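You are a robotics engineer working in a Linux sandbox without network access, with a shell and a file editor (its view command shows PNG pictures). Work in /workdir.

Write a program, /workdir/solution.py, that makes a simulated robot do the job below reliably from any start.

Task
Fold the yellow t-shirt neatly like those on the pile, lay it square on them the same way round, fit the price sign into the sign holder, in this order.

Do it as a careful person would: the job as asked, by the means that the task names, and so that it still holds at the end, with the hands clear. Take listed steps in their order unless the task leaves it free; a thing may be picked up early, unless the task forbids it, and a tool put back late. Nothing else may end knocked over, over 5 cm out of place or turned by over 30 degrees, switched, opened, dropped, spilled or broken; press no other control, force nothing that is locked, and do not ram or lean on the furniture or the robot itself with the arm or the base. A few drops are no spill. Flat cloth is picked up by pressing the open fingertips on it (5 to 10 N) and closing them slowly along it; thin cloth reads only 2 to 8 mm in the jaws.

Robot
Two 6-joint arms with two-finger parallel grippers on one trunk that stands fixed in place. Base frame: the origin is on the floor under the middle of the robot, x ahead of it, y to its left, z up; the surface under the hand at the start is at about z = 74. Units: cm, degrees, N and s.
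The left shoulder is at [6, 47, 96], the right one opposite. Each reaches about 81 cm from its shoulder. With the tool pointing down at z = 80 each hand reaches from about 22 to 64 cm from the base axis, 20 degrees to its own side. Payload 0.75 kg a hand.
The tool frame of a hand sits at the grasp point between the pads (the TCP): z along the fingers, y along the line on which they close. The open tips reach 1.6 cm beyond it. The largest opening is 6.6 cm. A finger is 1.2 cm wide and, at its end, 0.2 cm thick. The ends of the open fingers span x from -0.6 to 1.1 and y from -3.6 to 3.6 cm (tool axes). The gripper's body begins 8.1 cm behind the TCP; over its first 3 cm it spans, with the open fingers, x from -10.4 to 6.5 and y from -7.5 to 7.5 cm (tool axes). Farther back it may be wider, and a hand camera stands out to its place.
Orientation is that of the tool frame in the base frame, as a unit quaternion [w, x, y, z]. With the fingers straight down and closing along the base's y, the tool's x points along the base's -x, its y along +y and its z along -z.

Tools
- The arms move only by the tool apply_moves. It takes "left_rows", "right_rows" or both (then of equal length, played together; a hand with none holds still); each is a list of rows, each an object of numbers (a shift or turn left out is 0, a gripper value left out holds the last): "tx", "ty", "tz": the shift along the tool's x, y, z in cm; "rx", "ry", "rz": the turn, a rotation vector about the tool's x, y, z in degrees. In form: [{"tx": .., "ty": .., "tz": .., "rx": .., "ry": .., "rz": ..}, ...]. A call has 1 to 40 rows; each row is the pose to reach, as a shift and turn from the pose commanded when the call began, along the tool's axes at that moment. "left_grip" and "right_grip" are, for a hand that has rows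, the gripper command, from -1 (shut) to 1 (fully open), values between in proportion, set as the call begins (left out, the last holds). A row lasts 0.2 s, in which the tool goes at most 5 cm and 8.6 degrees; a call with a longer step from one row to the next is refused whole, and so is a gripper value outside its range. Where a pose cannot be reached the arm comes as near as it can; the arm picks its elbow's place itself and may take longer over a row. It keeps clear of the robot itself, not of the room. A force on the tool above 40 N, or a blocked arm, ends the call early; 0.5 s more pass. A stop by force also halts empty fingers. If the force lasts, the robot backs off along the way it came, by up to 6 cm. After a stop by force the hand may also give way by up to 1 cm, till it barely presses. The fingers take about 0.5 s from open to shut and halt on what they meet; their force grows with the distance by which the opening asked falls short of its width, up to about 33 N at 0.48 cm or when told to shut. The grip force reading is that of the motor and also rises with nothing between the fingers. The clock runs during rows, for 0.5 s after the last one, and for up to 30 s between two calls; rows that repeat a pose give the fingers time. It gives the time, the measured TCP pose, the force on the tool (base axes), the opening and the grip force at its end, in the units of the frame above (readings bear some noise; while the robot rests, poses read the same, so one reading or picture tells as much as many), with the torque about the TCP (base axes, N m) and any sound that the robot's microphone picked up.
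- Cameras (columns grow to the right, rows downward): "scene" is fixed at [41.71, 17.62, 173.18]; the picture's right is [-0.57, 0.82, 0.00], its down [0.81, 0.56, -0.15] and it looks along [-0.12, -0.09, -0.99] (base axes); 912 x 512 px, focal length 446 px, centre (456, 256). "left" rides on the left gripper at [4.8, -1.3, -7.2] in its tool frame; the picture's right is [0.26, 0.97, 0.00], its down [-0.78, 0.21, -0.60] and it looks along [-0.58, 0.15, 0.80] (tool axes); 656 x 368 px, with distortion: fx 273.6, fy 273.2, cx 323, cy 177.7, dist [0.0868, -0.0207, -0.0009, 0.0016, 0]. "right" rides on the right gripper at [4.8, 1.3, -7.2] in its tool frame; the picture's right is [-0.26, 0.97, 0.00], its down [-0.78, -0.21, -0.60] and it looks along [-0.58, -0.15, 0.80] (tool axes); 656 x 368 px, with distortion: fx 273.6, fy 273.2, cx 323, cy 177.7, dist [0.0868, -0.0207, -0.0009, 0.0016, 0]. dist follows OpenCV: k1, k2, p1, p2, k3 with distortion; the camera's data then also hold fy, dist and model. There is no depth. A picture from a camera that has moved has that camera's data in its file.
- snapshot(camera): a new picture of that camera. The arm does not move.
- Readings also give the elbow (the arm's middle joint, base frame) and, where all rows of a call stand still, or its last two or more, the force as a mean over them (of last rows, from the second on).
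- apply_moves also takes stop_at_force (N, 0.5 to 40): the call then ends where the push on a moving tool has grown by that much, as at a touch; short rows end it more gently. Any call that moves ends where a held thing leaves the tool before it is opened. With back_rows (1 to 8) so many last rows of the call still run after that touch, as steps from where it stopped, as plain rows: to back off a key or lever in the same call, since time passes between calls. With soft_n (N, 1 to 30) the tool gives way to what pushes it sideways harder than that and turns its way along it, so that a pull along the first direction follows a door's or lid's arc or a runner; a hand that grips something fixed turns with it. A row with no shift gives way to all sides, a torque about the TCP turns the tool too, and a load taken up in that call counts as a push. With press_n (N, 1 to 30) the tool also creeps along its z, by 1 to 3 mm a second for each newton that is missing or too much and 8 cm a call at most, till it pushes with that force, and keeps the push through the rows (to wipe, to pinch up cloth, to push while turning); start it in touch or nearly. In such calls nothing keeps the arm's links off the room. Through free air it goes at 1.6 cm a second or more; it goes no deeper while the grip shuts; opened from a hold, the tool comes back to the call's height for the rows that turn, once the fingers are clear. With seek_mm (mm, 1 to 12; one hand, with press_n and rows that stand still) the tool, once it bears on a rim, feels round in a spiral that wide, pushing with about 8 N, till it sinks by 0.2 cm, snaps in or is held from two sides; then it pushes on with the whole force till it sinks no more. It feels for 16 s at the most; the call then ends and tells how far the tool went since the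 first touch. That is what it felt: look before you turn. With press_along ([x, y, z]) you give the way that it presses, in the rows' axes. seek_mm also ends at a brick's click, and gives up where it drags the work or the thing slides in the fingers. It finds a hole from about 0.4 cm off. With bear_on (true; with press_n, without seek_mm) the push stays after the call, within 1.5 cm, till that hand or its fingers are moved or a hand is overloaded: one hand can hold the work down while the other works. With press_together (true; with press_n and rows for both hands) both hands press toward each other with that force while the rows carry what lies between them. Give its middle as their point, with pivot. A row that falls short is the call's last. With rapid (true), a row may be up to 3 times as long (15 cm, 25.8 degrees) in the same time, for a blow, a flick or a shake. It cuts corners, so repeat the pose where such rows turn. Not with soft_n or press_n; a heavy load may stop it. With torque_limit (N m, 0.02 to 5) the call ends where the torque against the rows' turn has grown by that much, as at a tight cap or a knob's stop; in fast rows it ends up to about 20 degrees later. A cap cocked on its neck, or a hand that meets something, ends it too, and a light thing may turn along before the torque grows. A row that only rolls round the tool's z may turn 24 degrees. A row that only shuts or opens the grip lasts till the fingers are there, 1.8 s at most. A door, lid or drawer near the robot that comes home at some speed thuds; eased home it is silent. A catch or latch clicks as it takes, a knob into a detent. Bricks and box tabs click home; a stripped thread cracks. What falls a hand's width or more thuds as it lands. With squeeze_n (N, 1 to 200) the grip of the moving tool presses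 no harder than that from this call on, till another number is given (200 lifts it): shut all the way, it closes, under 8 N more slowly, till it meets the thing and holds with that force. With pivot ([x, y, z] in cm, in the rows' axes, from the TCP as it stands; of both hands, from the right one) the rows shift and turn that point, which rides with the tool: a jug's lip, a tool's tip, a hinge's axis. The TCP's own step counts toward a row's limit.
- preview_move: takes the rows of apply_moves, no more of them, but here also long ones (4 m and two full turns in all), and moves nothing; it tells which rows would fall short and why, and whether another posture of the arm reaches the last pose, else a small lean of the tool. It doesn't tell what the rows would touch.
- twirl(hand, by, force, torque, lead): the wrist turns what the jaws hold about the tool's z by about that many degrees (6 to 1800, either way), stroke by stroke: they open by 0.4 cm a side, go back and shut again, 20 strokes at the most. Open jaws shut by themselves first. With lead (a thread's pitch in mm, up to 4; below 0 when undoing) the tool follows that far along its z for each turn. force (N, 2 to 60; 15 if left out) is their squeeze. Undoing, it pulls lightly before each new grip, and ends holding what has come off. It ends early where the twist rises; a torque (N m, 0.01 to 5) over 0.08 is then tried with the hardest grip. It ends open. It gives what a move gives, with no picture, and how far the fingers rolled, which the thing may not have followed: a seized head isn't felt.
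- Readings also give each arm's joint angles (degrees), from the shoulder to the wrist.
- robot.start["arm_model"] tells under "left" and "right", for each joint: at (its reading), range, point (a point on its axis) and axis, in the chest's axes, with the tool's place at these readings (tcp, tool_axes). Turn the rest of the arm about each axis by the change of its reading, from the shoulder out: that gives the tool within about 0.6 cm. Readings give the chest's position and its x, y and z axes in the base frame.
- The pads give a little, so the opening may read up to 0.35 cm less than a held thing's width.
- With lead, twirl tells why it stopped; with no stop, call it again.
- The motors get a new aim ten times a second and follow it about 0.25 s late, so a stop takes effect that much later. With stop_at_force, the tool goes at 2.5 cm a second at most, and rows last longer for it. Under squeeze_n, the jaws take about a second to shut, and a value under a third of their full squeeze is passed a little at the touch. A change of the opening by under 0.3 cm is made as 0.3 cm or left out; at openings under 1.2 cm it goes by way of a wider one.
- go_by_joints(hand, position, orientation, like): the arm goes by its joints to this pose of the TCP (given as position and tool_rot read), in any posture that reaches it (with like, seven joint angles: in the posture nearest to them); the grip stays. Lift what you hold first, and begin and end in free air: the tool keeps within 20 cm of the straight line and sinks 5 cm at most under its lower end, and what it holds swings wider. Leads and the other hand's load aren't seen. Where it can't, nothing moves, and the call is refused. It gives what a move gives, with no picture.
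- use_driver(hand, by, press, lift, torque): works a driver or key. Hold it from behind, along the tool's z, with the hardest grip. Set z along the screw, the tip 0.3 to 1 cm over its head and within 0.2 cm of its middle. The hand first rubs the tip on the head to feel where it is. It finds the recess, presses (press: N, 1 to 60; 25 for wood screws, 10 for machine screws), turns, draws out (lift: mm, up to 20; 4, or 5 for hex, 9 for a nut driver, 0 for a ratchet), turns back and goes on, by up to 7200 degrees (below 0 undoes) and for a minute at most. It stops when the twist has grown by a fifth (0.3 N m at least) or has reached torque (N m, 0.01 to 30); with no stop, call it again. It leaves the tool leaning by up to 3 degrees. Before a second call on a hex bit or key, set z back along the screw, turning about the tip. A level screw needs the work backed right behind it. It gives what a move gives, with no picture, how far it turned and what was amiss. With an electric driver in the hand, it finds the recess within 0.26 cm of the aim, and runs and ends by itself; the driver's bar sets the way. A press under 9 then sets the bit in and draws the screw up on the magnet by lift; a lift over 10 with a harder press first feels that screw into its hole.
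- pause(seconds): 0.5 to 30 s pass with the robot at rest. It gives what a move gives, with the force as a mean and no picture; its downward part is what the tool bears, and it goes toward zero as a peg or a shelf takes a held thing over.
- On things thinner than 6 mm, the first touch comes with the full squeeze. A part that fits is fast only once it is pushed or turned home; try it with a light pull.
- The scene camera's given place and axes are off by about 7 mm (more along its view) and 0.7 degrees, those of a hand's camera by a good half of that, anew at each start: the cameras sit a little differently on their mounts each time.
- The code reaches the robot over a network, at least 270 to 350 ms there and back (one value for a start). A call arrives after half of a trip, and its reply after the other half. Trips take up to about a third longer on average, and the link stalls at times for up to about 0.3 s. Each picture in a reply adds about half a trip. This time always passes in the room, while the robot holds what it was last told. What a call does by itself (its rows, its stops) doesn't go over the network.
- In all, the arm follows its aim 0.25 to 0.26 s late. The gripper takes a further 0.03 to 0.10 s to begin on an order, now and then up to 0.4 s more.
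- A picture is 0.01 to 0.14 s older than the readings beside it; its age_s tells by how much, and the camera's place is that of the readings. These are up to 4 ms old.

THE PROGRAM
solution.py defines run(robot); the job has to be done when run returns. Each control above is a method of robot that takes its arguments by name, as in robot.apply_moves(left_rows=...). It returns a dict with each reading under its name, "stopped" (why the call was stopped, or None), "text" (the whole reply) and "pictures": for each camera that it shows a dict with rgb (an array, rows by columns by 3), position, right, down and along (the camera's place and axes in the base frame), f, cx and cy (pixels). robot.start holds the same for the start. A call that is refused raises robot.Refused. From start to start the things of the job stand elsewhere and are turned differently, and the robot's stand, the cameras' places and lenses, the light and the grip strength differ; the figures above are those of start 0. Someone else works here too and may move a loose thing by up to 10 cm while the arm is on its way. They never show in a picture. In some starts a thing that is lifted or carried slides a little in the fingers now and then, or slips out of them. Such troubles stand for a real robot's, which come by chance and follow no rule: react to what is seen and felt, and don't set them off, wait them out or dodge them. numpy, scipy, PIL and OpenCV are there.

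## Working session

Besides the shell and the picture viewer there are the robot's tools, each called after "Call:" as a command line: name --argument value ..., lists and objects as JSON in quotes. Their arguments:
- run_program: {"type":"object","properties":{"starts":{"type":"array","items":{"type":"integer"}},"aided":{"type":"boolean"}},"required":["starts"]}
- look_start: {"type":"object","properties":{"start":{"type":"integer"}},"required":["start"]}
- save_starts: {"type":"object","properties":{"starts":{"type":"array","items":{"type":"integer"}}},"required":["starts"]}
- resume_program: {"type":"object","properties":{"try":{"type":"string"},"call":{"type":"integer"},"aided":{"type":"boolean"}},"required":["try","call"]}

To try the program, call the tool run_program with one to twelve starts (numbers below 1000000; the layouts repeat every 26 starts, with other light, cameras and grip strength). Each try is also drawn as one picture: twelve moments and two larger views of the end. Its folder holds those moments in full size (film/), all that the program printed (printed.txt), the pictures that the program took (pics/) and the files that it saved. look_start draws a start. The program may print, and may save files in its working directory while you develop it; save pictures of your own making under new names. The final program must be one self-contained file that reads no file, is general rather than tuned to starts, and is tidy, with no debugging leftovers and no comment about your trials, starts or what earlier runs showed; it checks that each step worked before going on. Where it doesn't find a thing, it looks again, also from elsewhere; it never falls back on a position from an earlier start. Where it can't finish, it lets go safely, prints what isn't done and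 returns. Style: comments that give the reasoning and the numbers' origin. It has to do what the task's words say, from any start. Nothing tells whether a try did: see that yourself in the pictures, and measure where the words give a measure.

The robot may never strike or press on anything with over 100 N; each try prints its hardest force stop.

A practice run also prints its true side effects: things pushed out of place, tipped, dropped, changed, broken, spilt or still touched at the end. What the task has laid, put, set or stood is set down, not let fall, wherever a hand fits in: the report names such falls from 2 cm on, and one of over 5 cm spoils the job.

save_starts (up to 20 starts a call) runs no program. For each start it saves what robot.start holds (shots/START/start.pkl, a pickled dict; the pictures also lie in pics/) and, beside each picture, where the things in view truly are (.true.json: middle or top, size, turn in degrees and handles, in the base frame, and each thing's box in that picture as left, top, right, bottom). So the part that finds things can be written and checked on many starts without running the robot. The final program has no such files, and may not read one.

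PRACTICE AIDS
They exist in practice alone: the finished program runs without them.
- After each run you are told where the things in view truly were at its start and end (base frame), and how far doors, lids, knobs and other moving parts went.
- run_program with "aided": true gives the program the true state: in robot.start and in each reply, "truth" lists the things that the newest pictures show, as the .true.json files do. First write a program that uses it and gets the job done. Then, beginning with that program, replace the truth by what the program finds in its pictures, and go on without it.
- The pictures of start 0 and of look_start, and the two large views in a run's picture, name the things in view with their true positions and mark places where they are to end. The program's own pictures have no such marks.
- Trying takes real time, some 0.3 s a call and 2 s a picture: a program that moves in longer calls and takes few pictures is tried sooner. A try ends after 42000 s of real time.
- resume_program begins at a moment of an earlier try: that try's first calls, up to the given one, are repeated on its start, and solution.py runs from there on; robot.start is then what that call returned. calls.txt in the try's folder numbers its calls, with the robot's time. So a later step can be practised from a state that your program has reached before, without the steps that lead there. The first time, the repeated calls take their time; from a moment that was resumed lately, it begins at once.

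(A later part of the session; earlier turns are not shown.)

```bash
cd /workdir; python3 dev/hm.py 036 038 039 040 043 046 2>&1 | cut -c1-200 | head -170
```

```text
036 54  hemL [ 24.2  13.3] hemR [ 24.4 -15.3] neck [ 17.0   2.9]  => neck off 2.6, hem 8.5 8.9, neck 5.8
        area  31 bared  9.2 thick 0.38 up 6.5 dL [ 0.3 -1.4] dR [-4.0  5.2  2.2] zR 78.4 dneck [-0.2 -2.0  1.9] PASS
036 60  hemL [ 22.7  13.2] hemR [ 22.2 -14.2] neck [ 20.7   2.0]  => neck off 1.1, hem 8.9 8.9, neck 7.4
        area  26 bared  9.4 thick 0.43 up 6.9 dL [ 1.0 -2.0] dR [-2.4  5.5  6.9] zR 82.2 dneck [-0.7 -2.4  2.5] PASS
036 70  hemL [ 23.2  16.5] hemR [ 24.1 -11.4] neck [22.0 -0.1]  => neck off -1.5, hem 12.4 9.1, neck 9.5
        area  58 bared 13.2 thick 0.43 up 6.0 dL [ 0.1 -1.5] dR [-4.2  3.1  4.8] zR 79.0 dneck [-1.1 -2.7  1.9] PASS
036 79  hemL [ 23.0  13.4] hemR [ 24.7 -14.7] neck [ 20.8   1.1]  => neck off 0.1, hem 10.3 6.4, neck 7.9
        area  29 bared  5.8 thick 0.40 up 6.3 dL [ 1.3 -1.0] dR [-5.4  5.1  2.3] zR 79.0 dneck [-0.7 -2.9  2.3] PASS
036 80  hemL [ 19.9  11.8] hemR [ 19.6 -15.3] neck [22.4 -0.9]  => neck off -1.0, hem 9.0 9.5, neck 10.3
        area  15 bared  5.6 thick 0.39 up 6.5 dL [ 1.0 -1.7] dR [-1.0  4.7  4.5] zR 80.2 dneck [-1.3 -3.1  2.1] PASS
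036 81  hemL [ 21.4  13.8] hemR [ 24.6 -14.7] neck [ 21.8   0.9]  => neck off 0.1, hem 8.0 8.4, neck 8.0
        area  26 bared  6.8 thick 0.38 up 6.7 dL [ 0.5 -1.3] dR [-5.4  7.5  1.2] zR 79.0 dneck [-1.2 -2.7  2.6] PASS
036 86  hemL [ 21.2  13.6] hemR [ 21.0 -15.9] neck [ 20.5   0.5]  => neck off 0.1, hem 9.4 6.5, neck 8.6
        area  21 bared  4.4 thick 0.32 up 6.6 dL [-0.0 -0.8] dR [-4.0  8.5  2.4] zR 79.4 dneck [-1.3 -1.7  2.6] fail
        area  21 bared 10.8 thick 0.83 up 8.3 dL [ 1.0 -2.4] dR [-5.1  7.8  8.3] zR 85.3 dneck [-1.0 -2.0  4.2] PASS
036 91  hemL [ 21.5  14.0] hemR [ 22.9 -13.8] neck [21.4 -1.1]  => neck off -1.2, hem 9.1 9.8, neck 9.4
        area  31 bared  8.9 thick 0.40 up 6.3 dL [ 0.4 -1.7] dR [-4.9  5.5  5.0] zR 80.5 dneck [-1.7 -3.2  3.1] PASS
036 94  hemL [ 20.5  13.0] hemR [ 20.9 -16.2] neck [21.2 -0.6]  => neck off -0.7, hem 8.4 9.9, neck 9.3
        area  20 bared  7.6 thick 0.41 up 6.7 dL [-1.0 -0.9] dR [-4.3  8.8  3.2] zR 80.7 dneck [-1.2 -2.0  2.7] PASS
038 104 hemL [ 20.5  10.2] hemR [ 22.3 -15.9] neck [21.0 -0.1]  => neck off -0.2, hem 9.1 5.5, neck 8.9
        area  19 bared  4.4 thick 0.38 up 6.3 dL [ 0.7 -0.1] dR [-5.7  7.6  2.1] zR 79.3 dneck [-1.3 -2.1  2.6] PASS
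038 107 hemL [ 18.6  10.1] hemR [ 22.2 -16.6] neck [21.1 -0.4]  => neck off 0.6, hem 8.2 8.6, neck 7.6
        area  18 bared  5.0 thick 0.38 up 6.5 dL [ 0.8 -1.3] dR [-5.6  9.9  1.7] zR 79.3 dneck [-1.4 -2.0  2.6] PASS
038 112 hemL [ 19.7  15.2] hemR [ 21.3 -15.4] neck [ 21.7   0.4]  => neck off 0.7, hem 6.0 8.9, neck 9.4
        area  21 bared  6.4 thick 0.38 up 6.9 dL [ 0.4 -2.1] dR [-3.6  6.7  2.9] zR 81.7 dneck [-1.2 -2.4  2.2] PASS
038 117 hemL [ 18.0   8.7] hemR [ 22.0 -13.3] neck [22.2 -1.8]  => neck off -1.6, hem 8.7 9.1, neck 10.0
        area  14 bared  6.9 thick 0.38 up 6.1 dL [ 0.3 -0.7] dR [-2.2  2.9  5.9] zR 82.0 dneck [-1.9 -3.0  2.8] PASS
038 120 hemL [ 19.5  14.8] hemR [ 21.4 -14.4] neck [21.5 -0.9]  => neck off -0.1, hem 5.2 9.6, neck 9.4
        area  18 bared  5.6 thick 0.42 up 6.3 dL [-0.6 -1.1] dR [-2.5  4.4  5.6] zR 82.3 dneck [-1.3 -2.0  2.9] PASS
038 123 hemL [ 18.6   3.7] hemR [ 21.5 -14.8] neck [22.7 -3.3]  => neck off -1.1, hem 8.3 9.3, neck 11.2
        area  12 bared  0.3 thick 0.53 up 6.1 dL [-0.1  0.0] dR [-3.5  7.0  2.1] zR 80.5 dneck [-2.0 -0.8  3.9] PASS
038 127 hemL [ 21.1  13.9] hemR [ 22.5 -11.8] neck [ 20.8   0.1]  => neck off 0.3, hem 9.5 9.0, neck 9.3
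        area  29 bared  5.6 thick 0.34 up 6.2 dL [ 0.3 -1.2] dR [-2.4  1.4  5.3] zR 80.0 dneck [-1.2 -2.1  2.6] PASS
038 129 hemL [ 20.0  13.0] hemR [ 22.2 -15.5] neck [ 20.5   0.3]  => neck off -1.3, hem 9.0 7.7, neck 9.6
        area  23 bared  5.8 thick 0.34 up 5.6 dL [ 0.8 -1.6] dR [-4.7  6.2  1.0] zR 79.0 dneck [-1.1 -3.5  2.2] fail
        area  23 bared  7.9 thick 0.51 up 5.6 dL [ 2.2 -2.9] dR [-6.3  5.4  4.5] zR 82.5 dneck [-0.9 -4.9  2.8] PASS
038 135 hemL [ 16.2  13.0] hemR [ 20.3 -16.1] neck [20.0 -1.5]  => neck off -2.2, hem 7.8 9.7, neck 8.4
        area   6 bared  0.3 thick 0.43 up 6.3 dL [ 1.5 -0.8] dR [-2.4  8.0  3.3] zR 80.2 dneck [-1.6 -2.5  3.3] PASS
039 107 hemL [ 21.0  13.9] hemR [ 22.1 -15.5] neck [21.6 -0.8] [-0.2 -0.2] 0.064 => neck off -0.1, hem 5.8 7.3, neck 8.8
        area  26 bared  5.9 thick 0.29 up 6.6 dL [-0.5 -0.7] dR [-2.8  5.8  2.8] zR 80.2 dneck [-1.2 -1.6  2.7] PASS
039 112 hemL [ 19.9  14.5] hemR [ 21.0 -15.7] neck [ 21.2   0.4] [-0.2  0.6] 0.066 => neck off 0.0, hem 7.5 8.3, neck 9.0
        area  19 bared  5.1 thick 0.32 up 7.0 dL [ 0.1 -1.4] dR [-2.0  7.3  1.2] zR 80.5 dneck [-0.9 -1.9  2.1] fail
        area  19 bared  9.3 thick 0.63 up 8.3 dL [ 1.1 -2.9] dR [-2.9  7.7  6.8] zR 86.1 dneck [-0.7 -2.8  3.0] PASS
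039 117 hemL [ 18.6  16.0] hemR [ 22.2 -14.2] neck [20.4 -0.5] [-0.4  0. ] 0.064 => neck off -1.4, hem 8.1 7.7, neck 8.8
        area  23 bared  6.6 thick 0.35 up 6.1 dL [-0.4 -1.2] dR [-4.3  4.8  3.4] zR 81.0 dneck [-1.1 -1.7  2.5] fail
        area  23 bared  7.5 thick 0.45 up 6.4 dL [ 1.0 -3.0] dR [-4.9  3.1  5.8] zR 83.4 dneck [-0.8 -4.1  2.4] PASS
039 120 hemL [ 17.2   6.9] hemR [ 20.2 -15.6] neck [22.0 -1.6] [-0.2  0. ] 0.064 => neck off -3.0, hem 11.3 10.3, neck 11.9
        area   7 bared  0.8 thick 0.29 up 6.3 dL [-0.1 -0.6] dR [-0.0  2.6  4.1] zR 80.1 dneck [-1.2 -1.3  2.5] fail
        area   7 bared  0.3 thick 0.35 up 6.3 dL [ 0.2 -1.3] dR [ 0.4  3.3  4.0] zR 80.0 dneck [-0.9 -2.1  2.7] fail
        area   7 bared  0.1 thick 0.34 up 6.3 dL [ 0.5 -1.5] dR [-0.7  3.9  4.5] zR 80.5 dneck [-0.7 -2.4  2.8] fail
039 121 hemL [ 19.2  14.3] hemR [ 21.2 -13.5] neck [21.1 -0.4] [-0.  0.] 0.064 => neck off -0.2, hem 8.3 8.3, neck 9.1
        area  20 bared  5.8 thick 0.27 up 6.0 dL [-0.7 -0.6] dR [-1.2  1.9  4.6] zR 80.2 dneck [-1.4 -1.2  2.5] fail
        area  20 bared  5.9 thick 0.34 up 6.2 dL [-0.0 -1.3] dR [-1.8  3.1  6.3] zR 81.9 dneck [-1.3 -2.1  2.1] fail
        area  20 bared  7.1 thick 0.38 up 6.2 dL [ 0.4 -2.1] dR [-3.8  1.5  5.6] zR 81.2 dneck [-1.4 -2.6  2.6] PASS
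039 122 hemL [ 21.4  14.4] hemR [ 22.5 -14.2] neck [21.0 -0.4] [-0.2  0.2] 0.061 => neck off -0.8, hem 10.0 10.0, neck 8.9
        area  27 bared  6.4 thick 0.43 up 6.1 dL [-0.4 -0.9] dR [-2.4  3.5  4.8] zR 80.3 dneck [-1.2 -1.7  2.7] PASS
039 123 hemL [ 17.9   5.6] hemR [ 23.2 -13.6] neck [21.8 -1.7] [-0.4 -0.2] 0.055 => neck off -2.0, hem 7.7 5.9, neck 10.3
        area  15 bared  2.6 thick 0.38 up 6.4 dL [-0.1 -0.4] dR [-6.2  4.7  1.6] zR 79.7 dneck [-1.0 -1.8  2.5] PASS
039 125 hemL [ 19.8  13.6] hemR [ 20.6 -16.6] neck [20.5 -1.6] [-0.6 -0.6] 0.059 => neck off -1.8, hem 5.8 8.0, neck 9.0
        area  15 bared  5.7 thick 0.34 up 6.3 dL [-0.9 -1.0] dR [-4.3  7.0  0.5] zR 79.4 dneck [-1.2 -1.4  3.0] fail
        area  15 bared  5.8 thick 0.42 up 6.4 dL [ 0.1 -2.1] dR [-4.3  5.8  4.8] zR 83.7 dneck [-0.7 -2.8  2.6] PASS
039 127 hemL [ 20.3  14.4] hemR [ 21.8 -13.7] neck [ 20.3   0.4] [-0.  0.] 0.065 => neck off -0.6, hem 9.3 9.0, neck 8.8
        area  26 bared  5.2 thick 0.36 up 6.1 dL [ 0.4 -1.2] dR [-3.4  2.9  4.4] zR 80.3 dneck [-0.9 -2.4  2.6] PASS
039 135 hemL [ 19.2  14.5] hemR [ 21.4 -14.0] neck [21.1 -0.4] [-0.6  0. ] 0.04 => neck off -2.1, hem 6.5 8.5, neck 10.9
        area  31 bared  5.2 thick 0.29 up 6.4 dL [-0.2 -0.9] dR [-3.6  5.6  2.7] zR 80.6 dneck [-2.3 -1.1  3.4] PASS
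040 108 hemL [ 20.3  14.6] hemR [ 22.6 -14.3] neck [20.9 -1.0] [-0.2 -0.2] 0.058 => neck off -1.3, hem 8.0 7.0, neck 8.3
        area  28 bared  5.4 thick 0.27 up 6.6 dL [-0.3 -0.6] dR [-3.4  3.8  4.4] zR 80.8 dneck [-1.1 -1.4  3.0] PASS
040 110 hemL [ 19.5  16.0] hemR [ 23.0 -13.2] neck [21.0 -1.2] [-0.2 -0.4] 0.064 => neck off 0.9, hem 8.4 9.2, neck 7.6
        area  24 bared  7.3 thick 0.31 up 6.6 dL [-0.6 -1.1] dR [-4.0  4.8  4.7] zR 81.6 dneck [-1.3 -2.2  2.6] fail
        area  24 bared  9.2 thick 0.42 up 8.3 dL [ 1.3 -3.4] dR [-2.6  2.6  9.0] zR 85.9 dneck [-0.3 -2.7  4.4] PASS
040 112 hemL [ 18.8  17.0] hemR [ 22.9 -13.4] neck [ 21.2   0.2] [-0.2  0.2] 0.065 => neck off 1.0, hem 6.5 8.3, neck 8.8
        area  25 bared  6.9 thick 0.36 up 7.1 dL [-0.0 -1.7] dR [-4.7  3.9  2.1] zR 81.1 dneck [-1.3 -1.7  2.6] PASS
040 113 hemL [ 18.4  12.8] hemR [ 20.9 -14.6] neck [21.5 -1.1] [-0.2  0.2] 0.041 => neck off -0.8, hem 8.9 9.8, neck 10.2
        area  15 bared  2.4 thick 0.40 up 6.1 dL [ 0.6 -0.7] dR [-2.1  5.1  5.2] zR 81.5 dneck [-0.9 -1.6  2.6] PASS
040 117 hemL [ 19.9  15.4] hemR [ 21.8 -14.8] neck [21.0 -0.8] [-0.2  0. ] 0.064 => neck off -1.7, hem 9.7 8.2, neck 8.8
        area  27 bared  5.1 thick 0.42 up 6.1 dL [-0.1 -1.1] dR [-3.2  4.3  3.4] zR 80.3 dneck [-1.3 -1.8  2.5] PASS
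040 118 hemL [ 19.6  15.5] hemR [ 21.5 -15.5] neck [20.7 -0.8] [-0.  -0.2] 0.063 => neck off 0.8, hem 7.0 9.1, neck 7.9
        area  22 bared  8.9 thick 0.28 up 6.0 dL [-1.0 -1.1] dR [-2.3  5.3  1.3] zR 80.2 dneck [-1.1 -1.0  2.4] fail
        area  22 bared  8.3 thick 0.38 up 6.0 dL [-0.4 -1.9] dR [-1.8  4.5  4.3] zR 83.2 dneck [-1.0 -2.1  2.8] PASS
040 119 hemL [ 19.8  12.5] hemR [ 20.6 -16.6] neck [21.4 -1.1] [-0.  -0.2] 0.061 => neck off -0.5, hem 10.9 9.0, neck 10.3
        area  15 bared  3.6 thick 0.33 up 6.2 dL [ 0.4 -1.2] dR [-2.3  6.8  1.4] zR 79.0 dneck [-1.2 -1.6  2.7] fail
        area  15 bared  5.6 thick 0.42 up 6.3 dL [ 1.1 -2.5] dR [-4.1  7.5  3.3] zR 80.9 dneck [-0.9 -2.3  2.9] PASS
040 122 hemL [ 20.5  13.5] hemR [ 21.0 -15.9] neck [20.7 -0.5] [-0.2  0. ] 0.065 => neck off -0.6, hem 9.3 9.5, neck 9.0
        area  21 bared  5.4 thick 0.36 up 5.7 dL [-0.5 -0.9] dR [-2.3  5.2  2.4] zR 79.6 dneck [-1.1 -1.9  2.0] PASS
040 123 hemL [ 19.7  14.0] hemR [ 22.3 -15.4] neck [21.9 -0.9] [-0.2  0. ] 0.068 => neck off 0.2, hem 5.7 8.3, neck 7.9
        area  18 bared  5.4 thick 0.25 up 6.3 dL [-0.9 -0.7] dR [-2.8  5.0  1.1] zR 79.9 dneck [-1.4 -1.4  2.6] fail
        area  18 bared  5.1 thick 0.40 up 6.3 dL [-0.6 -1.0] dR [-2.9  4.7  3.9] zR 82.7 dneck [-1.4 -2.1  2.8] PASS
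040 124 hemL [ 18.7  15.5] hemR [ 22.7 -14.5] neck [21.4 -1.7] [-0.2 -0.2] 0.058 => neck off -0.1, hem 6.2 9.3, neck 9.1
        area  17 bared  2.4 thick 0.39 up 6.1 dL [-0.2 -0.7] dR [-4.5  3.4  3.0] zR 80.6 dneck [-1.1 -1.2  2.6] PASS
040 126 hemL [ 19.1  15.2] hemR [ 21.4 -13.9] neck [20.5 -0.3] [-0.4 -0.2] 0.025 => neck off 1.8, hem 10.6 9.8, neck 8.2
        area  17 bared  2.7 thick 0.26 up 6.2 dL [-0.3 -0.7] dR [-2.2  3.3  5.7] zR 82.1 dneck [-1.1 -1.6  2.2] fail
        area  17 bared  3.7 thick 0.23 up 6.2 dL [ 0.0 -1.1] dR [-1.7  2.4  6.9] zR 83.3 dneck [-0.9 -1.4  3.0] fail
        area  17 bared  4.7 thick 0.35 up 6.1 dL [ 0.3 -1.6] dR [-2.3  2.5  7.2] zR 83.6 dneck [-1.3 -1.9  3.0] fail
040 135 hemL [ 19.0  14.8] hemR [ 20.5 -15.2] neck [20.0 -1.5] [-0.6 -0.4] 0.051 => neck off -1.0, hem 8.7 9.9, neck 8.5
        area  23 bared  5.1 thick 0.38 up 6.4 dL [ 0.0 -1.4] dR [-2.1  4.4  4.1] zR 81.0 dneck [-1.5 -1.8  3.2] PASS
043 157 hemL [ 23.3  11.9] hemR [ 23.6 -14.3] neck [20.8 -0.5] [0. 0.] 0.067 => neck off 0.1, hem 10.5 8.8, neck 9.1
        area  27 bared  4.6 thick 0.26 up 6.3 dL [ 0.7 -0.5] dR [-1.4  1.7  5.4] zR 80.2 dneck [-0.8 -1.4  2.7] PASS
043 158 hemL [ 19.0  14.8] hemR [ 20.4 -12.9] neck [21.0 -0.8] [-0.2 -0.2] 0.06 => neck off 0.5, hem 7.0 9.8, neck 9.5
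        area  19 bared  6.7 thick 0.31 up 7.4 dL [ 0.1 -1.7] dR [-1.2  2.8  8.1] zR 82.9 dneck [-1.2 -2.0  3.5] fail
        area  19 bared  7.0 thick 0.42 up 8.6 dL [ 1.0 -2.8] dR [-1.1  1.9 11.4] zR 86.2 dneck [-0.8 -2.2  4.9] PASS
043 160 hemL [ 20.5  11.3] hemR [ 17.5 -17.1] neck [20.4 -1.7] [-0.4 -0.2] 0.061 => neck off -1.4, hem 8.9 7.8, neck 10.3
        area  13 bared  7.2 thick 0.31 up 6.3 dL [ 0.7 -2.7] dR [-0.3  0.9  1.9] zR 77.8 dneck [-1.1 -3.5  4.8] fail
        area  13 bared  6.1 thick 0.24 up 6.3 dL [ 0.7 -2.6] dR [-0.3  0.7  2.9] zR 78.8 dneck [-0.8 -3.9  4.1] fail
        area  13 bared  6.4 thick 0.37 up 6.5 dL [ 1.5 -3.6] dR [-0.3  3.1  4.1] zR 80.0 dneck [-1.4 -4.4  5.3] PASS
043 161 hemL [ 19.1  14.4] hemR [ 21.2 -14.8] neck [20.9 -0.4] [-0.2  0. ] 0.058 => neck off 0.7, hem 10.1 7.9, neck 8.8
        area  19 bared  5.4 thick 0.27 up 6.8 dL [-0.6 -0.8] dR [-1.7  5.1  4.7] zR 81.2 dneck [-1.5 -1.2  3.0] fail
        area  19 bared  6.2 thick 0.27 up 6.9 dL [-0.2 -1.4] dR [-1.9  4.3  6.5] zR 83.0 dneck [-1.2 -1.6  3.1] fail
        area  19 bared  7.2 thick 0.39 up 6.7 dL [ 0.1 -1.9] dR [-2.8  3.2  7.6] zR 84.1 dneck [-1.3 -2.2  2.5] PASS
043 169 hemL [ 20.2  15.0] hemR [ 22.3 -15.0] neck [21.1 -0.9] [-0.2 -0.2] 0.056 => neck off -0.3, hem 10.4 8.9, neck 10.1
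        area  26 bared  4.7 thick 0.38 up 6.3 dL [ 0.4 -1.3] dR [-3.7  4.0  3.5] zR 80.9 dneck [-1.2 -1.8  3.0] PASS
043 172 hemL [ 19.8  14.7] hemR [ 20.1 -13.3] neck [20.3 -0.5] [-0.6 -0.2] 0.06 => neck off -1.1, hem 5.2 7.5, neck 9.4
        area  25 bared  5.1 thick 0.31 up 6.5 dL [ 0.1 -1.5] dR [-0.9  1.7  6.1] zR 81.1 dneck [-1.0 -2.1  2.8] PASS
043 173 hemL [ 18.9  14.7] hemR [ 20.5 -12.6] neck [20.4 -0.1] [-0.  0.] 0.066 => neck off -1.0, hem 9.5 9.3, neck 9.7
        area  21 bared  5.6 thick 0.38 up 6.5 dL [ 1.5 -2.2] dR [-1.4  1.3  8.3] zR 83.2 dneck [-0.8 -3.0  2.6] PASS
043 174 hemL [ 16.0  18.1] hemR [20.3 -9.9] neck [21.2 -0.8] [-0.6 -0.4] 0.054 => neck off -0.5, hem 10.5 9.0, neck 11.4
        area   8 bared  0.0 thick 0.49 up 6.1 dL [ 1.7 -1.6] dR [-2.9  1.1  5.9] zR 85.0 dneck [-0.7 -3.0  2.5] PASS
043 175 hemL [ 13.5  16.8] hemR [ 20.6 -12.9] neck [21.8 -1.4] [-0.2 -0.2] 0.046 => neck off -0.9, hem 3.7 7.0, neck 9.7
        area   8 bared  0.0 thick 0.34 up 6.3 dL [ 1.2 -1.8] dR [-3.6  1.9  5.4] zR 84.1 dneck [-1.0 -3.4  2.6] fail
        area   8 bared  0.0 thick 0.29 up 6.1 dL [ 1.9 -2.1] dR [-2.9  1.7  4.8] zR 83.5 dneck [-0.9 -3.8  3.0] fail
        area   8 bared  0.0 thick 0.50 up 6.8 dL [ 2.1 -2.2] dR [-3.7  3.4  6.6] zR 85.3 dneck [-0.6 -3.5  3.4] PASS
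043 180 hemL [ 21.0  12.9] hemR [ 21.0 -17.0] neck [21.6 -0.6] [-0.2  0.2] 0.064 => neck off 0.1, hem 11.5 8.4, neck 12.9
        area  19 bared  7.0 thick 0.40 up 6.5 dL [-0.2 -1.4] dR [-2.2  6.1  2.0] zR 80.2 dneck [-1.2 -2.1  2.8] PASS
043 181 hemL [ 18.4  13.5] hemR [ 20.8 -15.6] neck [20.5 -0.3] [-0.2  0.2] 0.068 
        area  15 bared  1.0 thick 0.44 up 6.0 dL [ 0.7 -0.5] dR [-1.8  6.2  2.2] zR 80.4 dneck [-0.8 -1.9  2.3] PASS
043 199 hemL [ 19.0  11.5] hemR [ 19.1 -16.2] neck [20.2 -0.5] [-0.2  0.2] 0.063 => neck off -2.5, hem 10.8 8.1, neck 10.5
        area  11 bared  2.0 thick 0.38 up 6.3 dL [ 0.1 -0.3] dR [-2.5  6.8  2.3] zR 78.9 dneck [-0.6 -2.2  2.5] PASS
046 210 hemL [ 17.8   9.9] hemR [ 22.3 -13.4] neck [21.7 -1.0] [-0.4 -0.2] 0.063 => neck off -0.3, hem 9.7 10.2, neck 10.3
        area  16 bared  4.9 thick 0.38 up 8.6 dL [ 1.1 -1.2] dR [-2.2  3.2  7.6] zR 83.8 dneck [-0.9 -2.0  4.3] PASS
046 212 hemL [ 19.4  13.5] hemR [ 22.7 -16.0] neck [20.1 -1.6] [-0.6  0. ] 0.06 => neck off -1.4, hem 9.0 10.4, neck 8.3
        area  20 bared  5.9 thick 0.41 up 6.4 dL [-0.0 -1.4] dR [-4.4  6.3  1.3] zR 78.9 dneck [-1.2 -2.0  2.6] PASS
046 213 hemL [ 19.1  16.4] hemR [ 22.1 -11.7] neck [ 21.6   1.0] [0.  0.2] 0.04 => neck off -0.5, hem 12.0 10.2, neck 12.5
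        area   0 bared  0.0 thick 0.29 up 6.7 dL [-1.1 -1.1] dR [-2.5  2.3  7.1] zR 83.3 dneck [-2.4 -0.9  3.7] fail
        area   0 bared  0.0 thick 0.32 up 8.3 dL [-0.3 -2.2] dR [-1.7  2.0  8.2] zR 84.4 dneck [-0.8 -3.2  3.9] fail
        area   0 bared  0.0 thick 0.64 up 7.0 dL [ 0.1 -3.2] dR [-3.5  3.1  6.2] zR 82.4 dneck [-0.8 -5.3  2.6] PASS
046 216 hemL [ 21.8  14.0] hemR [ 22.2 -15.8] neck [20.8 -0.2] [-0.6  0. ] 0.068 => neck off 0.5, hem 8.2 7.4, neck 9.3
        area  28 bared  9.9 thick 0.29 up 6.9 dL [ 0.2 -2.0] dR [-2.5  5.0  2.9] zR 80.4 dneck [-1.2 -2.3  2.4] PASS
046 217 hemL [ 19.0  13.7] hemR [ 20.9 -15.4] neck [20.6 -0.4] [0. 0.] 0.056 => neck off 1.8, hem 9.6 9.0, neck 9.1
        area  14 bared  2.8 thick 0.35 up 6.2 dL [-0.6 -1.0] dR [-1.4  4.1  3.8] zR 81.3 dneck [-1.0 -1.4  2.6] fail
        area  14 bared  4.6 thick 0.38 up 6.5 dL [ 0.4 -1.6] dR [-2.2  4.3  5.4] zR 82.9 dneck [-0.8 -2.4  3.4] PASS
046 221 hemL [ 18.5  18.4] hemR [ 25.9 -11.1] neck [21.9 -1.0] [-0.4 -1. ] 0.055 => neck off -2.1, hem 5.7 8.3, neck 8.5
        area  32 bared  4.4 thick 0.39 up 6.5 dL [ 0.8 -1.8] dR [-5.6 -0.2  2.0] zR 80.2 dneck [-1.7 -1.7  3.7] PASS
046 224 hemL [ 19.4  14.3] hemR [ 20.6 -15.5] neck [22.3 -1.3] [-0.  -0.4] 0.063 => neck off -0.8, hem 6.7 7.3, neck 10.2
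        area  17 bared  6.7 thick 0.31 up 6.1 dL [-0.7 -1.2] dR [-4.1  6.3  0.8] zR 80.6 dneck [-1.2 -1.6  2.7] fail
        area  17 bared  6.6 thick 0.45 up 7.9 dL [ 0.3 -2.6] dR [-4.9  5.1  5.0] zR 84.8 dneck [-1.0 -2.6  3.5] PASS
046 225 hemL [ 19.2  14.8] hemR [ 20.9 -13.0] neck [ 20.8   0.2] [-0.2  0.2] 0.066 => neck off -0.8, hem 9.3 9.5, neck 9.8
        area  22 bared  3.5 thick 0.38 up 6.4 dL [ 0.1 -1.0] dR [-1.9  2.6  5.8] zR 81.3 dneck [-1.1 -1.7  2.4] PASS
046 226 hemL [ 21.6  12.2] hemR [ 19.0 -15.8] neck [ 20.8   0.3] [-0.2  0.2] 0.059 => neck off 0.2, hem 11.2 8.3, neck 9.6
        area  18 bared  7.2 thick 0.38 up 5.8 dL [ 0.2 -1.4] dR [-0.2  3.3  3.7] zR 78.7 dneck [-0.8 -2.1  2.2] PASS
046 227 hemL [ 19.8  15.3] hemR [ 22.5 -14.9] neck [21.0 -1.2] [ 0.  -0.4] 0.059 => neck off -1.4, hem 9.3 9.3, neck 9.4
        area  29 bared  3.8 thick 0.35 up 6.4 dL [ 0.4 -1.1] dR [-5.2  6.1  2.3] zR 80.3 dneck [-1.3 -1.7  3.0] PASS
046 231 hemL [ 17.4  15.4] hemR [ 22.4 -13.9] neck [20.7 -0.3] [-0.  -0.4] 0.057 => neck off 2.6, hem 9.1 8.9, neck 7.8
        area  18 bared  1.6 thick 0.27 up 6.1 dL [ 0.2 -0.6] dR [-4.8  5.4  2.7] zR 80.6 dneck [-1.2 -2.2  2.7] fail
        area  18 bared  2.1 thick 0.27 up 6.1 dL [ 0.4 -0.9] dR [-3.4  4.2  3.8] zR 81.7 dneck [-1.4 -2.2  2.7] fail
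        area  18 bared  3.4 thick 0.34 up 6.3 dL [ 0.7 -1.4] dR [-3.9  2.0  5.0] zR 82.9 dneck [-1.5 -2.7  2.8] fail
046 233 hemL [ 18.0  15.7] hemR [ 21.8 -14.2] neck [20.2 -0.3] [-0.2  0. ] 0.065 => neck off 0.2, hem 10.8 9.1, neck 9.5
        area  20 bared  2.9 thick 0.30 up 6.2 dL [ 0.4 -1.1] dR [-1.9  4.1  5.0] zR 82.5 dneck [-1.1 -2.1  2.3] fail
        area  20 bared  4.4 thick 0.42 up 5.9 dL [ 1.0 -1.8] dR [-4.5  4.3  5.1] zR 82.6 dneck [-1.0 -2.7  2.4] PASS
```

```bash
cd /workdir; cat dev/hl.py; python3 dev/hl.py 043 046 2>&1 | cut -c1-220; cat dev/hl2.py | head -30
```

```text
"""hl.py RUNS: seam pinch place against the doubled shirt's hem length"""
import sys; sys.path.insert(0,'/workdir/dev')
from pk import *
np.set_printoptions(precision=1,suppress=True,linewidth=220,sign=' ',floatmode='fixed')
R=[]
for run in sys.argv[1:]:
  for d in sorted(glob.glob(f'runs/{run}_start*')):
    L=open(d+'/log.txt').read().split('\n')
    try: j=next(i for i,l in enumerate(L) if l.startswith('DOUBLED PLAN')); k=next(i for i,l in enumerate(L) if l.startswith('DOUBLED ('))
    except StopIteration: continue
    i=max(i for i in range(j) if L[i].startswith('FLAT (')); q=nums(L[i]); H=Place(vec(q[3],q[4],0),q[5]); mt=q[9] if len(q)>9 else np.nan
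    sn=lambda e:np.array(nums([l for l in L[:e] if l.startswith('  snap') and 'own' in l][-1])[1:16]).reshape(5,3)
    t=sn(j); a=H.to_own(t); q=nums(L[j]); F=Place(vec(q[0],q[1],0),q[2]); b=F.to_own(sn(k))
    c=nums(next(l for l in L if l.startswith('CAL'))); err={'left':c[7:11],'right':c[11:15]}
    raw=[];cal=[];th=[];n=[]
    for h,s in (('left',1),('right',-1)):
        g=[x for x in range(i,j) if L[x].startswith('GRIP '+h)]; n.append(len(g)); th.append(nums(L[g[-1]])[-2])
        p=np.array(nums(L[g[-1]-1].split('] ',1)[1])[:3]); hd,tl=level(h,H(HALF,SEAM*s,74.3),H.heading+90); turn=aim(hd,tl)
        raw.append(H.to_own(p+TIP*turn.apply(UP))); P,T=true_pose(h,(p,turn),np.array(err[h])); cal.append(H.to_own(P+TIP*T.apply(UP)))
    D=b[:2,0].mean()-b[4,0]
    print(run,d.split('start')[1].ljust(3),'true hem',a[:2,0],'mt %.1f'%mt,'cal L',cal[0],'R',cal[1],'raw',np.array(raw)[:,0],n,'%.2f %.2f'%tuple(th),'| hem',b[:2,0],'neck %.1f D %4.1f'%(b[4,0],D))
    if abs(a[0,0]-a[1,0])<1.2 and b[0,1]-b[1,1]>27 and abs(b[0,0]-b[1,0])<4.5: R.append([D,np.mean(cal,0)[0],np.mean(raw,0)[0],a[:2,0].mean(),mt,np.mean(th),a[4,0]])
R=np.array(R); R=R[~np.isnan(R).any(1)]; np.set_printoptions(precision=2); print(len(R),R.mean(0),R.std(0)); print(np.corrcoef(R.T)[0])
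for cols in([1],[1,3],[2,3],[1,3,4],[1,4],[1,3,4,5,6]):
    A=np.c_[R[:,cols],np.ones(len(R))]; w=np.linalg.lstsq(A,R[:,0],rcond=None)[0]; print(cols,w,(R[:,0]-A@w).std())
043 157 true hem [-0.6  0.6] mt 25.4 cal L [ 21.9  14.7  74.6] R [ 21.8 -13.5  74.8] raw [ 22.0  22.1] [1, 1] 0.34 0.31 | hem [ 20.8  21.1] neck 18.3 D  2.6
043 158 true hem [ 1.3  1.5] mt 25.0 cal L [ 22.0  14.4  74.2] R [ 22.5 -13.4  74.9] raw [ 22.1  22.3] [1, 1] 0.23 0.29 | hem [ 19.4  19.6] neck 20.7 D -1.2
043 160 true hem [ 0.8  0.9] mt 25.9 cal L [ 22.0  14.7  74.3] R [ 22.0 -12.7  74.4] raw [ 22.1  21.0] [1, 2] 0.34 0.31 | hem [ 19.8  18.0] neck 20.3 D -1.4
043 161 true hem [ 0.3  0.3] mt 25.9 cal L [ 22.2  14.2  74.7] R [ 22.1 -13.4  74.3] raw [ 22.2  22.7] [1, 1] 0.27 0.21 | hem [ 18.8  20.3] neck 20.3 D -0.8
043 169 true hem [ 7.0  1.2] mt 25.9 cal L [ 21.9  14.5  74.5] R [ 22.0 -13.6  74.7] raw [ 22.0  21.9] [1, 1] 0.34 0.30 | hem [ 20.1  21.3] neck 20.5 D  0.2
043 172 true hem [ 0.9  0.4] mt 25.2 cal L [ 21.9  14.4  74.3] R [ 22.4 -13.2  75.0] raw [ 21.9  23.0] [1, 1] 0.29 0.35 | hem [ 19.9  20.4] neck 20.5 D -0.3
043 173 true hem [ 0.2 -0.2] mt 25.9 cal L [ 22.1  14.5  74.7] R [ 22.0 -13.2  74.6] raw [ 22.5  22.1] [1, 1] 0.30 0.32 | hem [ 19.3  20.1] neck 20.4 D -0.7
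043 174 true hem [-0.8 -0.5] mt 25.4 cal L [ 21.7  14.2  74.8] R [ 22.6 -13.2  74.5] raw [ 21.9  22.3] [3, 2] 0.29 0.20 | hem [ 16.4  19.1] neck 20.5 D -2.8
043 175 true hem [ 1.3  1.7] mt 25.9 cal L [ 21.4  14.2  74.2] R [ 22.1 -13.5  74.6] raw [ 21.5  22.2] [3, 1] 0.32 0.21 | hem [ 14.3  20.2] neck 21.9 D -4.6
043 180 true hem [ 0.2  1.0] mt 25.7 cal L [ 21.8  14.3  74.3] R [ 21.8 -13.5  73.9] raw [ 21.8  21.4] [1, 1] 0.26 0.30 | hem [ 20.0  20.5] neck 20.8 D -0.6
043 181 true hem [ 0.2  0.0] mt 26.4 cal L [ 22.4  14.4  74.8] R [ 22.3 -13.4  74.2] raw [ 21.8  22.3] [1, 1] 0.32 0.28 | hem [ 18.2  20.2] neck 20.1 D -0.9
043 199 true hem [ 0.1  0.3] mt 25.7 cal L [ 21.9  14.5  74.6] R [ 22.4 -12.7  74.6] raw [ 22.1  22.6] [1, 2] 0.35 0.30 | hem [ 18.7  18.9] neck 20.0 D -1.2
046 210 true hem [ 1.0  1.4] mt 26.8 cal L [ 22.1  14.7  74.6] R [ 22.0 -13.5  74.9] raw [ 22.2  21.9] [1, 1] 0.24 0.35 | hem [ 18.1  21.5] neck 21.5 D -1.7
046 212 true hem [ 0.4  1.1] mt 25.4 cal L [ 22.0  14.5  74.3] R [ 21.7 -13.7  74.4] raw [ 22.1  20.3] [2, 1] 0.30 0.30 | hem [ 19.2  21.1] neck 19.2 D  1.0
046 213 true hem [ 0.4  0.6] mt 24.5 cal L [ 21.9  14.6  74.4] R [ 22.2 -13.4  74.1] raw [ 21.7  23.0] [1, 1] 0.26 0.20 | hem [ 19.5  20.9] neck 21.2 D -0.9
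046 216 true hem [-0.3 -0.2] mt 25.8 cal L [ 21.8  14.4  74.2] R [ 22.4 -13.4  74.8] raw [ 21.7  22.4] [1, 1] 0.36 0.24 | hem [ 20.7  21.4] neck 19.8 D  1.2
046 217 true hem [ 0.6  0.6] mt 26.1 cal L [ 22.0  14.6  74.5] R [ 22.1 -13.4  74.6] raw [ 21.9  22.6] [1, 1] 0.32 0.32 | hem [ 18.6  20.4] neck 20.2 D -0.7
046 221 true hem [ 0.5 -0.3] mt 25.4 cal L [ 22.1  14.6  75.1] R [ 22.3 -13.4  74.8] raw [ 21.9  22.0] [1, 1] 0.27 0.31 | hem [ 18.0  22.3] neck 19.4 D  0.8
046 224 true hem [ 1.2  1.3] mt 25.8 cal L [ 21.8  14.4  74.3] R [ 21.9 -13.4  74.8] raw [ 21.9  22.5] [1, 1] 0.30 0.23 | hem [ 18.3  20.2] neck 21.5 D -2.3
046 225 true hem [ 0.4  0.1] mt 26.6 cal L [ 22.4  14.4  75.0] R [ 21.9 -13.2  74.9] raw [ 22.6  21.9] [1, 1] 0.32 0.34 | hem [ 19.1  19.9] neck 20.2 D -0.7
046 226 true hem [ 4.8  1.5] mt 25.8 cal L [ 22.6  14.2  74.6] R [ 22.1 -13.4  74.5] raw [ 22.8  21.7] [1, 1] 0.29 0.19 | hem [ 20.6  18.3] neck 19.9 D -0.5
046 227 true hem [ 0.6  0.5] mt 26.2 cal L [ 22.1  14.6  74.8] R [ 21.8 -13.2  74.8] raw [ 22.2  21.8] [1, 1] 0.30 0.30 | hem [ 19.6  21.7] neck 20.4 D  0.2
046 231 true hem [ 0.1  0.3] mt 25.0 cal L [ 22.0  14.4  74.6] R [ 22.2 -12.8  74.4] raw [ 22.1  22.0] [2, 2] 0.27 0.30 | hem [ 16.9  21.3] neck 19.9 D -0.8
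046 233 true hem [-0.4 -0.1] mt 25.4 cal L [ 22.2  14.6  74.7] R [ 22.0 -13.4  74.2] raw [ 21.7  22.4] [1, 1] 0.27 0.30 | hem [ 18.0  21.2] neck 19.9 D -0.3
19 [-0.65 22.08 22.08  0.38 25.65  0.29 23.96] [ 0.96  0.13  0.31  0.50  0.50  0.03  2.04]
[ 1.00 -0.09 -0.29 -0.09  0.06  0.33 -0.17]
[1] [-0.67 14.14] 0.9589866920449478
[1, 3] [-1.05 -0.28 22.71] 0.9503392022036377
[2, 3] [-0.97 -0.28 20.90] 0.9118061840819095
[1, 3, 4] [-1.02 -0.27  0.06 20.41] 0.9498064750313554
[1, 4] [-0.64  0.10 11.07] 0.9577209767049545
[1, 3, 4, 5, 6] [ 0.06 -0.02 -0.52 17.41 -0.15  9.94] 0.8556801713730393
"""hl2.py RUNS: seam pinch posture against the doubled shirt's hem length"""
import sys; sys.path.insert(0,'/workdir/dev')
from pk import *
np.set_printoptions(precision=1,suppress=True,linewidth=220,sign=' ',floatmode='fixed')
R=[];T=[]
for run in sys.argv[1:]:
  for d in sorted(glob.glob(f'runs/{run}_start*')):
    L=open(d+'/log.txt').read().split('\n')
    try: j=next(i for i,l in enumerate(L) if l.startswith('DOUBLED PLAN')); k=next(i for i,l in enumerate(L) if l.startswith('DOUBLED ('))
    except StopIteration: continue
    i=max(i for i in range(j) if L[i].startswith('FLAT (')); q=nums(L[i]); H=Place(vec(q[3],q[4],0),q[5])
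    sn=lambda e:np.array(nums([l for l in L[:e] if l.startswith('  snap') and 'own' in l][-1])[1:16]).reshape(5,3)
    t=sn(j); a=H.to_own(t); q=nums(L[j]); F=Place(vec(q[0],q[1],0),q[2]); b=F.to_own(sn(k))
    Q=[];th=[];tl=[]
    for h,s in (('left',1),('right',-1)):
        g=[x for x in range(i,j) if L[x].startswith('GRIP '+h)]; th.append(nums(L[g[-1]])[-2])
        Q.append(nums(L[g[-1]-1].split(' q[')[1].split(']')[0])); tl.append(level(h,H(HALF,SEAM*s,74.3),H.heading+90))
    D=b[:2,0].mean()-b[4,0]; n=int(d.split('start')[1]); last=[l for l in L[j:k] if ' carry ' in l][-1]
    T.append((H.heading,'%s %3d lay %2d h%4.0f pile h%4.0f'%(run,n,n%26,H.heading,F.heading),'qL',np.array(Q[0][1:3]),'qR',np.array(Q[1][1:3]),'hd/tilt',np.round(np.ravel(tl)).astype(int),'%.2f %.2f'%tuple(th),re.findall(r' o(\S+)',last),'| hem',b[:2,0],'sl',b[[3,2],0],'neck %.1f D %4.1f'%(b[4,0],D)))
for t in sorted(T,key=lambda t:t[0]): print(*t[1:])
```

```bash
cd /workdir; cat src/p2.py
```

```text
# ---------------------------------------------------------------- arms

UPPER_ARM, FOREARM, HAND = 30.59, 30.0, 20.0      # from the robot's arm model


def aim(heading, tilt=0.0):
    """The tool pointing down, then tipped toward the heading; its jaws close level, across it."""
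    z = way(heading) * np.sin(np.radians(tilt)) - UP * np.cos(np.radians(tilt))
    y = way(heading + 90)
    return Rot.from_matrix(np.stack([np.cross(y, z), y, z], 1))


def bearing(hand, point):
    return heading_of(point - SHOULDER[hand])


def distance(hand, points):
    return np.linalg.norm((points - SHOULDER[hand])[..., :2], axis=-1)


def reach(z, tilt=None):
    """How far from its shoulder a hand gets at height z, with that tilt or else with the best.

    The shoulder's stop leaves the elbow 30.23 out and at z = 100.65 at the lowest.
    """
    if tilt is None:
        return 30.23 + np.sqrt(np.maximum((FOREARM + HAND) ** 2 - (z - 100.65) ** 2, 0))
    t = np.radians(tilt)
    return 30.23 + HAND * np.sin(t) + np.sqrt(np.maximum(FOREARM ** 2 - (z + HAND * np.cos(t) - 100.65) ** 2, 0))


def forearm(hand, point, turn):
    """For a pose of the tool: the reach to spare (cm) and the direction of the forearm."""
    wrist = point - HAND * turn.apply(UP) - SHOULDER[hand]
    out, span = np.hypot(*wrist[:2]), np.linalg.norm(wrist)
    rise = np.arctan2(wrist[2], out)
    straight = UPPER_ARM + FOREARM
    spare = straight - span if rise > np.radians(8.75) else FOREARM - np.hypot(out - 30.23, wrist[2] - 4.65)
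    span = min(span, straight - 0.01)
    rise += np.arccos((UPPER_ARM ** 2 + span ** 2 - FOREARM ** 2) / (2 * UPPER_ARM * span))
    return spare, unit(wrist - UPPER_ARM * (unit(at(wrist, 0)) * np.cos(rise) + UP * np.sin(rise)))


def posture(hand, point, turn):
    """The reach to spare (cm) and the bend of the wrist (degrees, below 0 if bent upward)."""
    spare, direction = forearm(hand, point, turn)
    along = turn.apply(UP)
    bend = np.degrees(np.arccos(np.clip(direction @ along, -1, 1)))
    return spare, np.copysign(bend, np.cross(direction, along) @ way(bearing(hand, point) + 90))


def swung(pose, pivot, axis, angle):
    turn = Rot.from_rotvec(axis * angle, degrees=True)
    return pivot + turn.apply(pose[0] - pivot), turn * pose[1]


def rolled(hand, pose, angle):
    """The pose after a turn of the forearm about its length."""
    return swung(pose, pose[0] - HAND * pose[1].apply(UP), forearm(hand, *pose)[1], angle)


def true_pose(hand, read, errors):
    """Where a tool is that is read at a pose, given the errors (waist, forearm, x, y) of its arm."""
    point, turn = swung(rolled(hand, read, errors[1]), SHOULDER[hand], UP, errors[0])
    return point + at(errors[2:], 0), turn


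def read_pose(hand, true, errors):
    return rolled(hand, swung((true[0] - at(errors[2:], 0), true[1]), SHOULDER[hand], UP, -errors[0]), -errors[1])


def leaned(hand, point, turn, spare=1.2, wish=0.0):
    """The pose, with the tool tipped away from the shoulder enough to reach the point, and on
    to the lean wished for, as long as the wrist stays bent: a straight one may roll the forearm over."""
    axis = way(bearing(hand, point) - 90)
    for lean in np.arange(0, 125, 1.5):
        option = Rot.from_rotvec(axis * lean, degrees=True) * turn
        room, bend = posture(hand, point, option)
        if bend < 15 or (bend < 114 and room >= spare and lean >= wish):     # the wrist's stop is at 126
            break
    return point, option


def radial(hand, point, tilt=0.0, twist=0.0):
    """The easiest pose at a point: the tool in the arm's own plane, twisted about its length."""
    return leaned(hand, point, aim(bearing(hand, point) + twist), wish=tilt)


def carrying(hand, point, tilt=0.0, twist=0.0):
    """A pose for carrying cloth, aimed higher by the sag of the arm: 2 cm when it is stretched."""
    out = distance(hand, point)
    point = point + UP * 2 * ramp(out, 50, 78)
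    point = point - way(bearing(hand, point)) * max(out - reach(point[2]) + 1, 0)
    return radial(hand, point, tilt, np.clip(twist, -160, 160))


def touching(point, heading, tilt):
    """The pose in which both fingertips rest on a surface at that point."""
    turn = aim(heading, tilt)
    return point - TIP * turn.apply(UP) + UP * 0.5 * np.sin(np.radians(tilt)), turn


def level(hand, point, heading, least=0.0):
    """Heading and tilt for fingertips resting at a point, as near as can be to the heading wished
    for or its opposite. Beyond 50 degrees of tilt the hand's camera would touch the surface."""
    outward, options = bearing(hand, point), []
    for heading in np.linspace(nearest_turn(heading, outward), outward, 9):
        for tilt in np.arange(least, 48, 2.5):
            spare, bend = posture(hand, *touching(point, heading, tilt))
            if spare >= 1 and abs(bend) > 12:
                return heading, tilt
            options.append((spare, heading, tilt))
    return max(options)[1:]


def between(hand, a, b, share):
    """A pose on the way from a to b. Lean and twist are blended as seen from the arm's plane,
    for a nearly straight wrist that has to lean sideways makes the forearm roll over."""
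    def parts(point, turn):
        own = Rot.from_euler("z", -bearing(hand, point), degrees=True) * turn * aim(0).inv()
        x, y, z = own.apply(UP)
        lean = vec(-y, x, 0) * np.arccos(np.clip(z, -1, 1)) / max(np.hypot(x, y), 1e-9)
        return lean + UP * (Rot.from_rotvec(lean).inv() * own).as_rotvec()[2]

    point = a[0] + (b[0] - a[0]) * share
    mixed = parts(*a) * (1 - share) + parts(*b) * share
    return point, (Rot.from_euler("z", bearing(hand, point), degrees=True) * Rot.from_rotvec(at(mixed, 0))
                   * Rot.from_rotvec(UP * mixed[2]) * aim(0))


class Arms:
    """Moves the hands through poses (point, rotation) given in the base frame."""

    def __init__(self, robot):
        self.robot, self.reply = robot, robot.start
        self.errors = {hand: np.zeros(4) for hand in HANDS}
        self.aimed = {hand: self.pose(hand) for hand in HANDS}

    def reading(self, hand):
        w, x, y, z = self.reply[hand + "_tool_rot"]
        return np.array(self.reply[hand + "_position"], float), Rot.from_quat([x, y, z, w])

    def pose(self, hand):
        return true_pose(hand, self.reading(hand), self.errors[hand])

    def told(self, hand, pose):
        return read_pose(hand, pose, self.errors[hand])

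    def set_errors(self, hand, errors):
        self.aimed[hand] = true_pose(hand, self.told(hand, self.aimed[hand]), errors)
        self.errors[hand] = errors

    def tip(self, hand):
        point, turn = self.pose(hand)
        return point + TIP * turn.apply(UP)

    def lag(self, hand):
        """Where the hand is, less where it is told to be: the soft joints trail and sag."""
        return self.pose(hand)[0] - self.aimed[hand][0]

    def opening(self, hand):
        return self.reply[hand + "_opening"]

    def play(self, rows, jaws=None, **options):
        """One row for each pose, jaws being openings in cm. True if all rows ran to their end."""
        for first in range(0, len(next(iter(rows.values()))), 40):
            call = {hand + "_grip": float(np.clip(width / 3.3 - 1, -1, 1)) for hand, width in (jaws or {}).items()}
            for hand, poses in rows.items():
                origin, axes = self.told(hand, self.aimed[hand])
                steps = [[*axes.inv().apply(point - origin), *(axes.inv() * turn).as_rotvec(degrees=True)]
                         for point, turn in (self.told(hand, pose) for pose in poses[first:first + 40])]
                call[hand + "_rows"] = [dict(zip(("tx", "ty", "tz", "rx", "ry", "rz"), np.round(step, 3).tolist()))
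                                        for step in steps]
            self.reply = self.robot.apply_moves(**call, **options)
            cut = bool(self.reply["stopped"]) or "out of reach" in self.reply["text"]
            for hand, poses in rows.items():
                self.aimed[hand] = poses[first:first + 40][-1]
            self.note(rows)  #DEV
            for hand in rows:
                if cut or "press_n" in options or "soft_n" in options:
                    self.aimed[hand] = self.pose(hand)
            if cut:
                return False
        return True

    def cut_up(self, routes, step, keep_in_reach):
        rows = {hand: [] for hand in routes}
        last = dict(self.aimed)
        for goals in zip(*routes.values()):
            goals = dict(zip(routes, goals))
            # A row may turn by 8.6 degrees at most.
            count = max(max(np.linalg.norm(point - last[hand][0]) / step,
                            np.degrees((last[hand][1].inv() * turn).magnitude()) / 7.5)
                        for hand, (point, turn) in goals.items())
            count = max(1, int(np.ceil(count - 1e-6)))
            for hand, goal in goals.items():
                for i in range(1, count):
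                    pose = between(hand, last[hand], goal, i / count)
                    short = keep_in_reach and posture(hand, *pose)[0] < 0.8
                    rows[hand].append(leaned(hand, *pose, spare=0.8) if short else pose)
                rows[hand].append(goal)
            last.update(goals)
        return rows

    def move(self, routes, jaws=None, step=4.5, hold=0, stops=0, **options):
        """Take each hand along its list of poses, in rows of that step, then hold for some rows.

        A call ends at a row that falls short, so the rest is sent again. After a stop that is
        done only so many times, at half the speed, and not if a hand has lost what it held.
        """
        routes = self.cut_up(routes, step, True)
        for attempt in range(5):
            rows = self.cut_up(routes, step, False)
            if self.play({hand: poses + poses[-1:] * hold for hand, poses in rows.items()}, jaws, **options):
                return True
            misses = sum(np.linalg.norm([point - self.pose(hand)[0] for point, _ in poses], axis=1)
                         for hand, poses in routes.items())
            rest = misses.argmin() + 2
            if self.reply["stopped"]:
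                stops, step = stops - 1 if all(self.opening(hand) > HELD for hand in routes) else -1, step / 2
            if stops < 0 or rest >= len(misses):
                break
            routes = {hand: poses[rest:] for hand, poses in routes.items()}
            for hand, poses in routes.items():
                if attempt and f"{hand} hand out of reach" in self.reply["text"] and poses[0][0][2] > 87:
                    self.jump(hand, poses[0])
        return False

    def go(self, hand, *poses, jaws=None, **options):
        return self.move({hand: poses}, None if jaws is None else {hand: jaws}, **options)

    def settle(self, hand, pose, tries=3, **options):
        """Go to a pose, then aim past it by as much as the hand trails."""
        self.go(hand, pose, **options)
        for _ in range(tries):
            miss = pose[0] - self.pose(hand)[0]
            if np.linalg.norm(miss) < 0.15:
                break
            self.go(hand, (self.aimed[hand][0] + 0.8 * miss, pose[1]), hold=1)

    def creep(self, hand, pose, heights, **options):
        """Pass these heights over a pose in a straight line, making up at each for what the hand has
        missed: the joints' friction takes it 1 cm aside as it begins to rise or sink. False if stopped."""
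        return all(self.go(hand, (self.aimed[hand][0] + 0.9 * (pose[0] + UP * height - self.pose(hand)[0]), pose[1]),
                           step=1, hold=1, **options) for height in heights)

    def touch_down(self, poses, jaws):
        """Bring the open fingertips from above to where they just touch, at these poses."""
        self.move({hand: [leaned(hand, point + UP * height, turn, 0.6) for height in (7, 2.4)]
                   for hand, (point, turn) in poses.items()}, jaws)
        self.move({hand: [(point - at(self.lag(hand), -0.3), turn)] for hand, (point, turn) in poses.items()}, step=0.8)

    def lift(self, hands, height, **options):
        return self.move({hand: [leaned(hand, self.aimed[hand][0] + UP * height, self.aimed[hand][1])] for hand in hands}, **options)

    def set_jaws(self, jaws, **options):
        return self.play({hand: [self.aimed[hand]] for hand in jaws}, jaws, **options)

    def pressing(self, hand, force):
        """The options for a call that presses straight down."""
        return {"press_n": force, "press_along": self.aimed[hand][1].inv().apply(-UP).tolist()}

    def press(self, hand, force):
        """Press straight down, till the hand sinks no more."""
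        for _ in range(3):
            before = self.pose(hand)[0][2]
            self.play({hand: [self.aimed[hand]] * 5}, **self.pressing(hand, force))
            if before - self.pose(hand)[0][2] < 0.9:
                return

    def jump(self, hand, pose):
        """Go by the joints, elbow up and forearm unrolled; this also frees a locked, straight arm."""
        point, turn = self.told(hand, pose)
        x, y, z, w = turn.as_quat().tolist()
        waist = bearing(hand, pose[0]) * (1 if hand == "right" else -1)
        try:
            self.reply = self.robot.go_by_joints(hand=hand, position=point.tolist(), orientation=[w, x, y, z],
                                                 like=[float(waist), 0, 0, 90, 0, float(posture(hand, *pose)[1]), 0])
        except self.robot.Refused:
            self.play(self.cut_up(self.cut_up({hand: [pose]}, 4.5, True), 4.5, False))
            return
        self.aimed[hand] = self.pose(hand) if self.reply["stopped"] else pose
        self.note([hand])  #DEV

    def park(self, hands=HANDS):
        """Lift the hands and swing them out to the sides, out of the scene camera's view."""
        lifts = {hand: [leaned(hand, at(self.aimed[hand][0], max(self.aimed[hand][0][2], 96)), self.aimed[hand][1])]
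                 for hand in hands if self.pose(hand)[0][2] < 95}
        if lifts:
            self.move(lifts)
        for hand in hands:
            pose = radial(hand, SHOULDER[hand] + way(30 if hand == "left" else -30) * 30 + UP * 14)
            if np.linalg.norm(self.pose(hand)[0] - pose[0]) > 5:
                self.jump(hand, pose)
```

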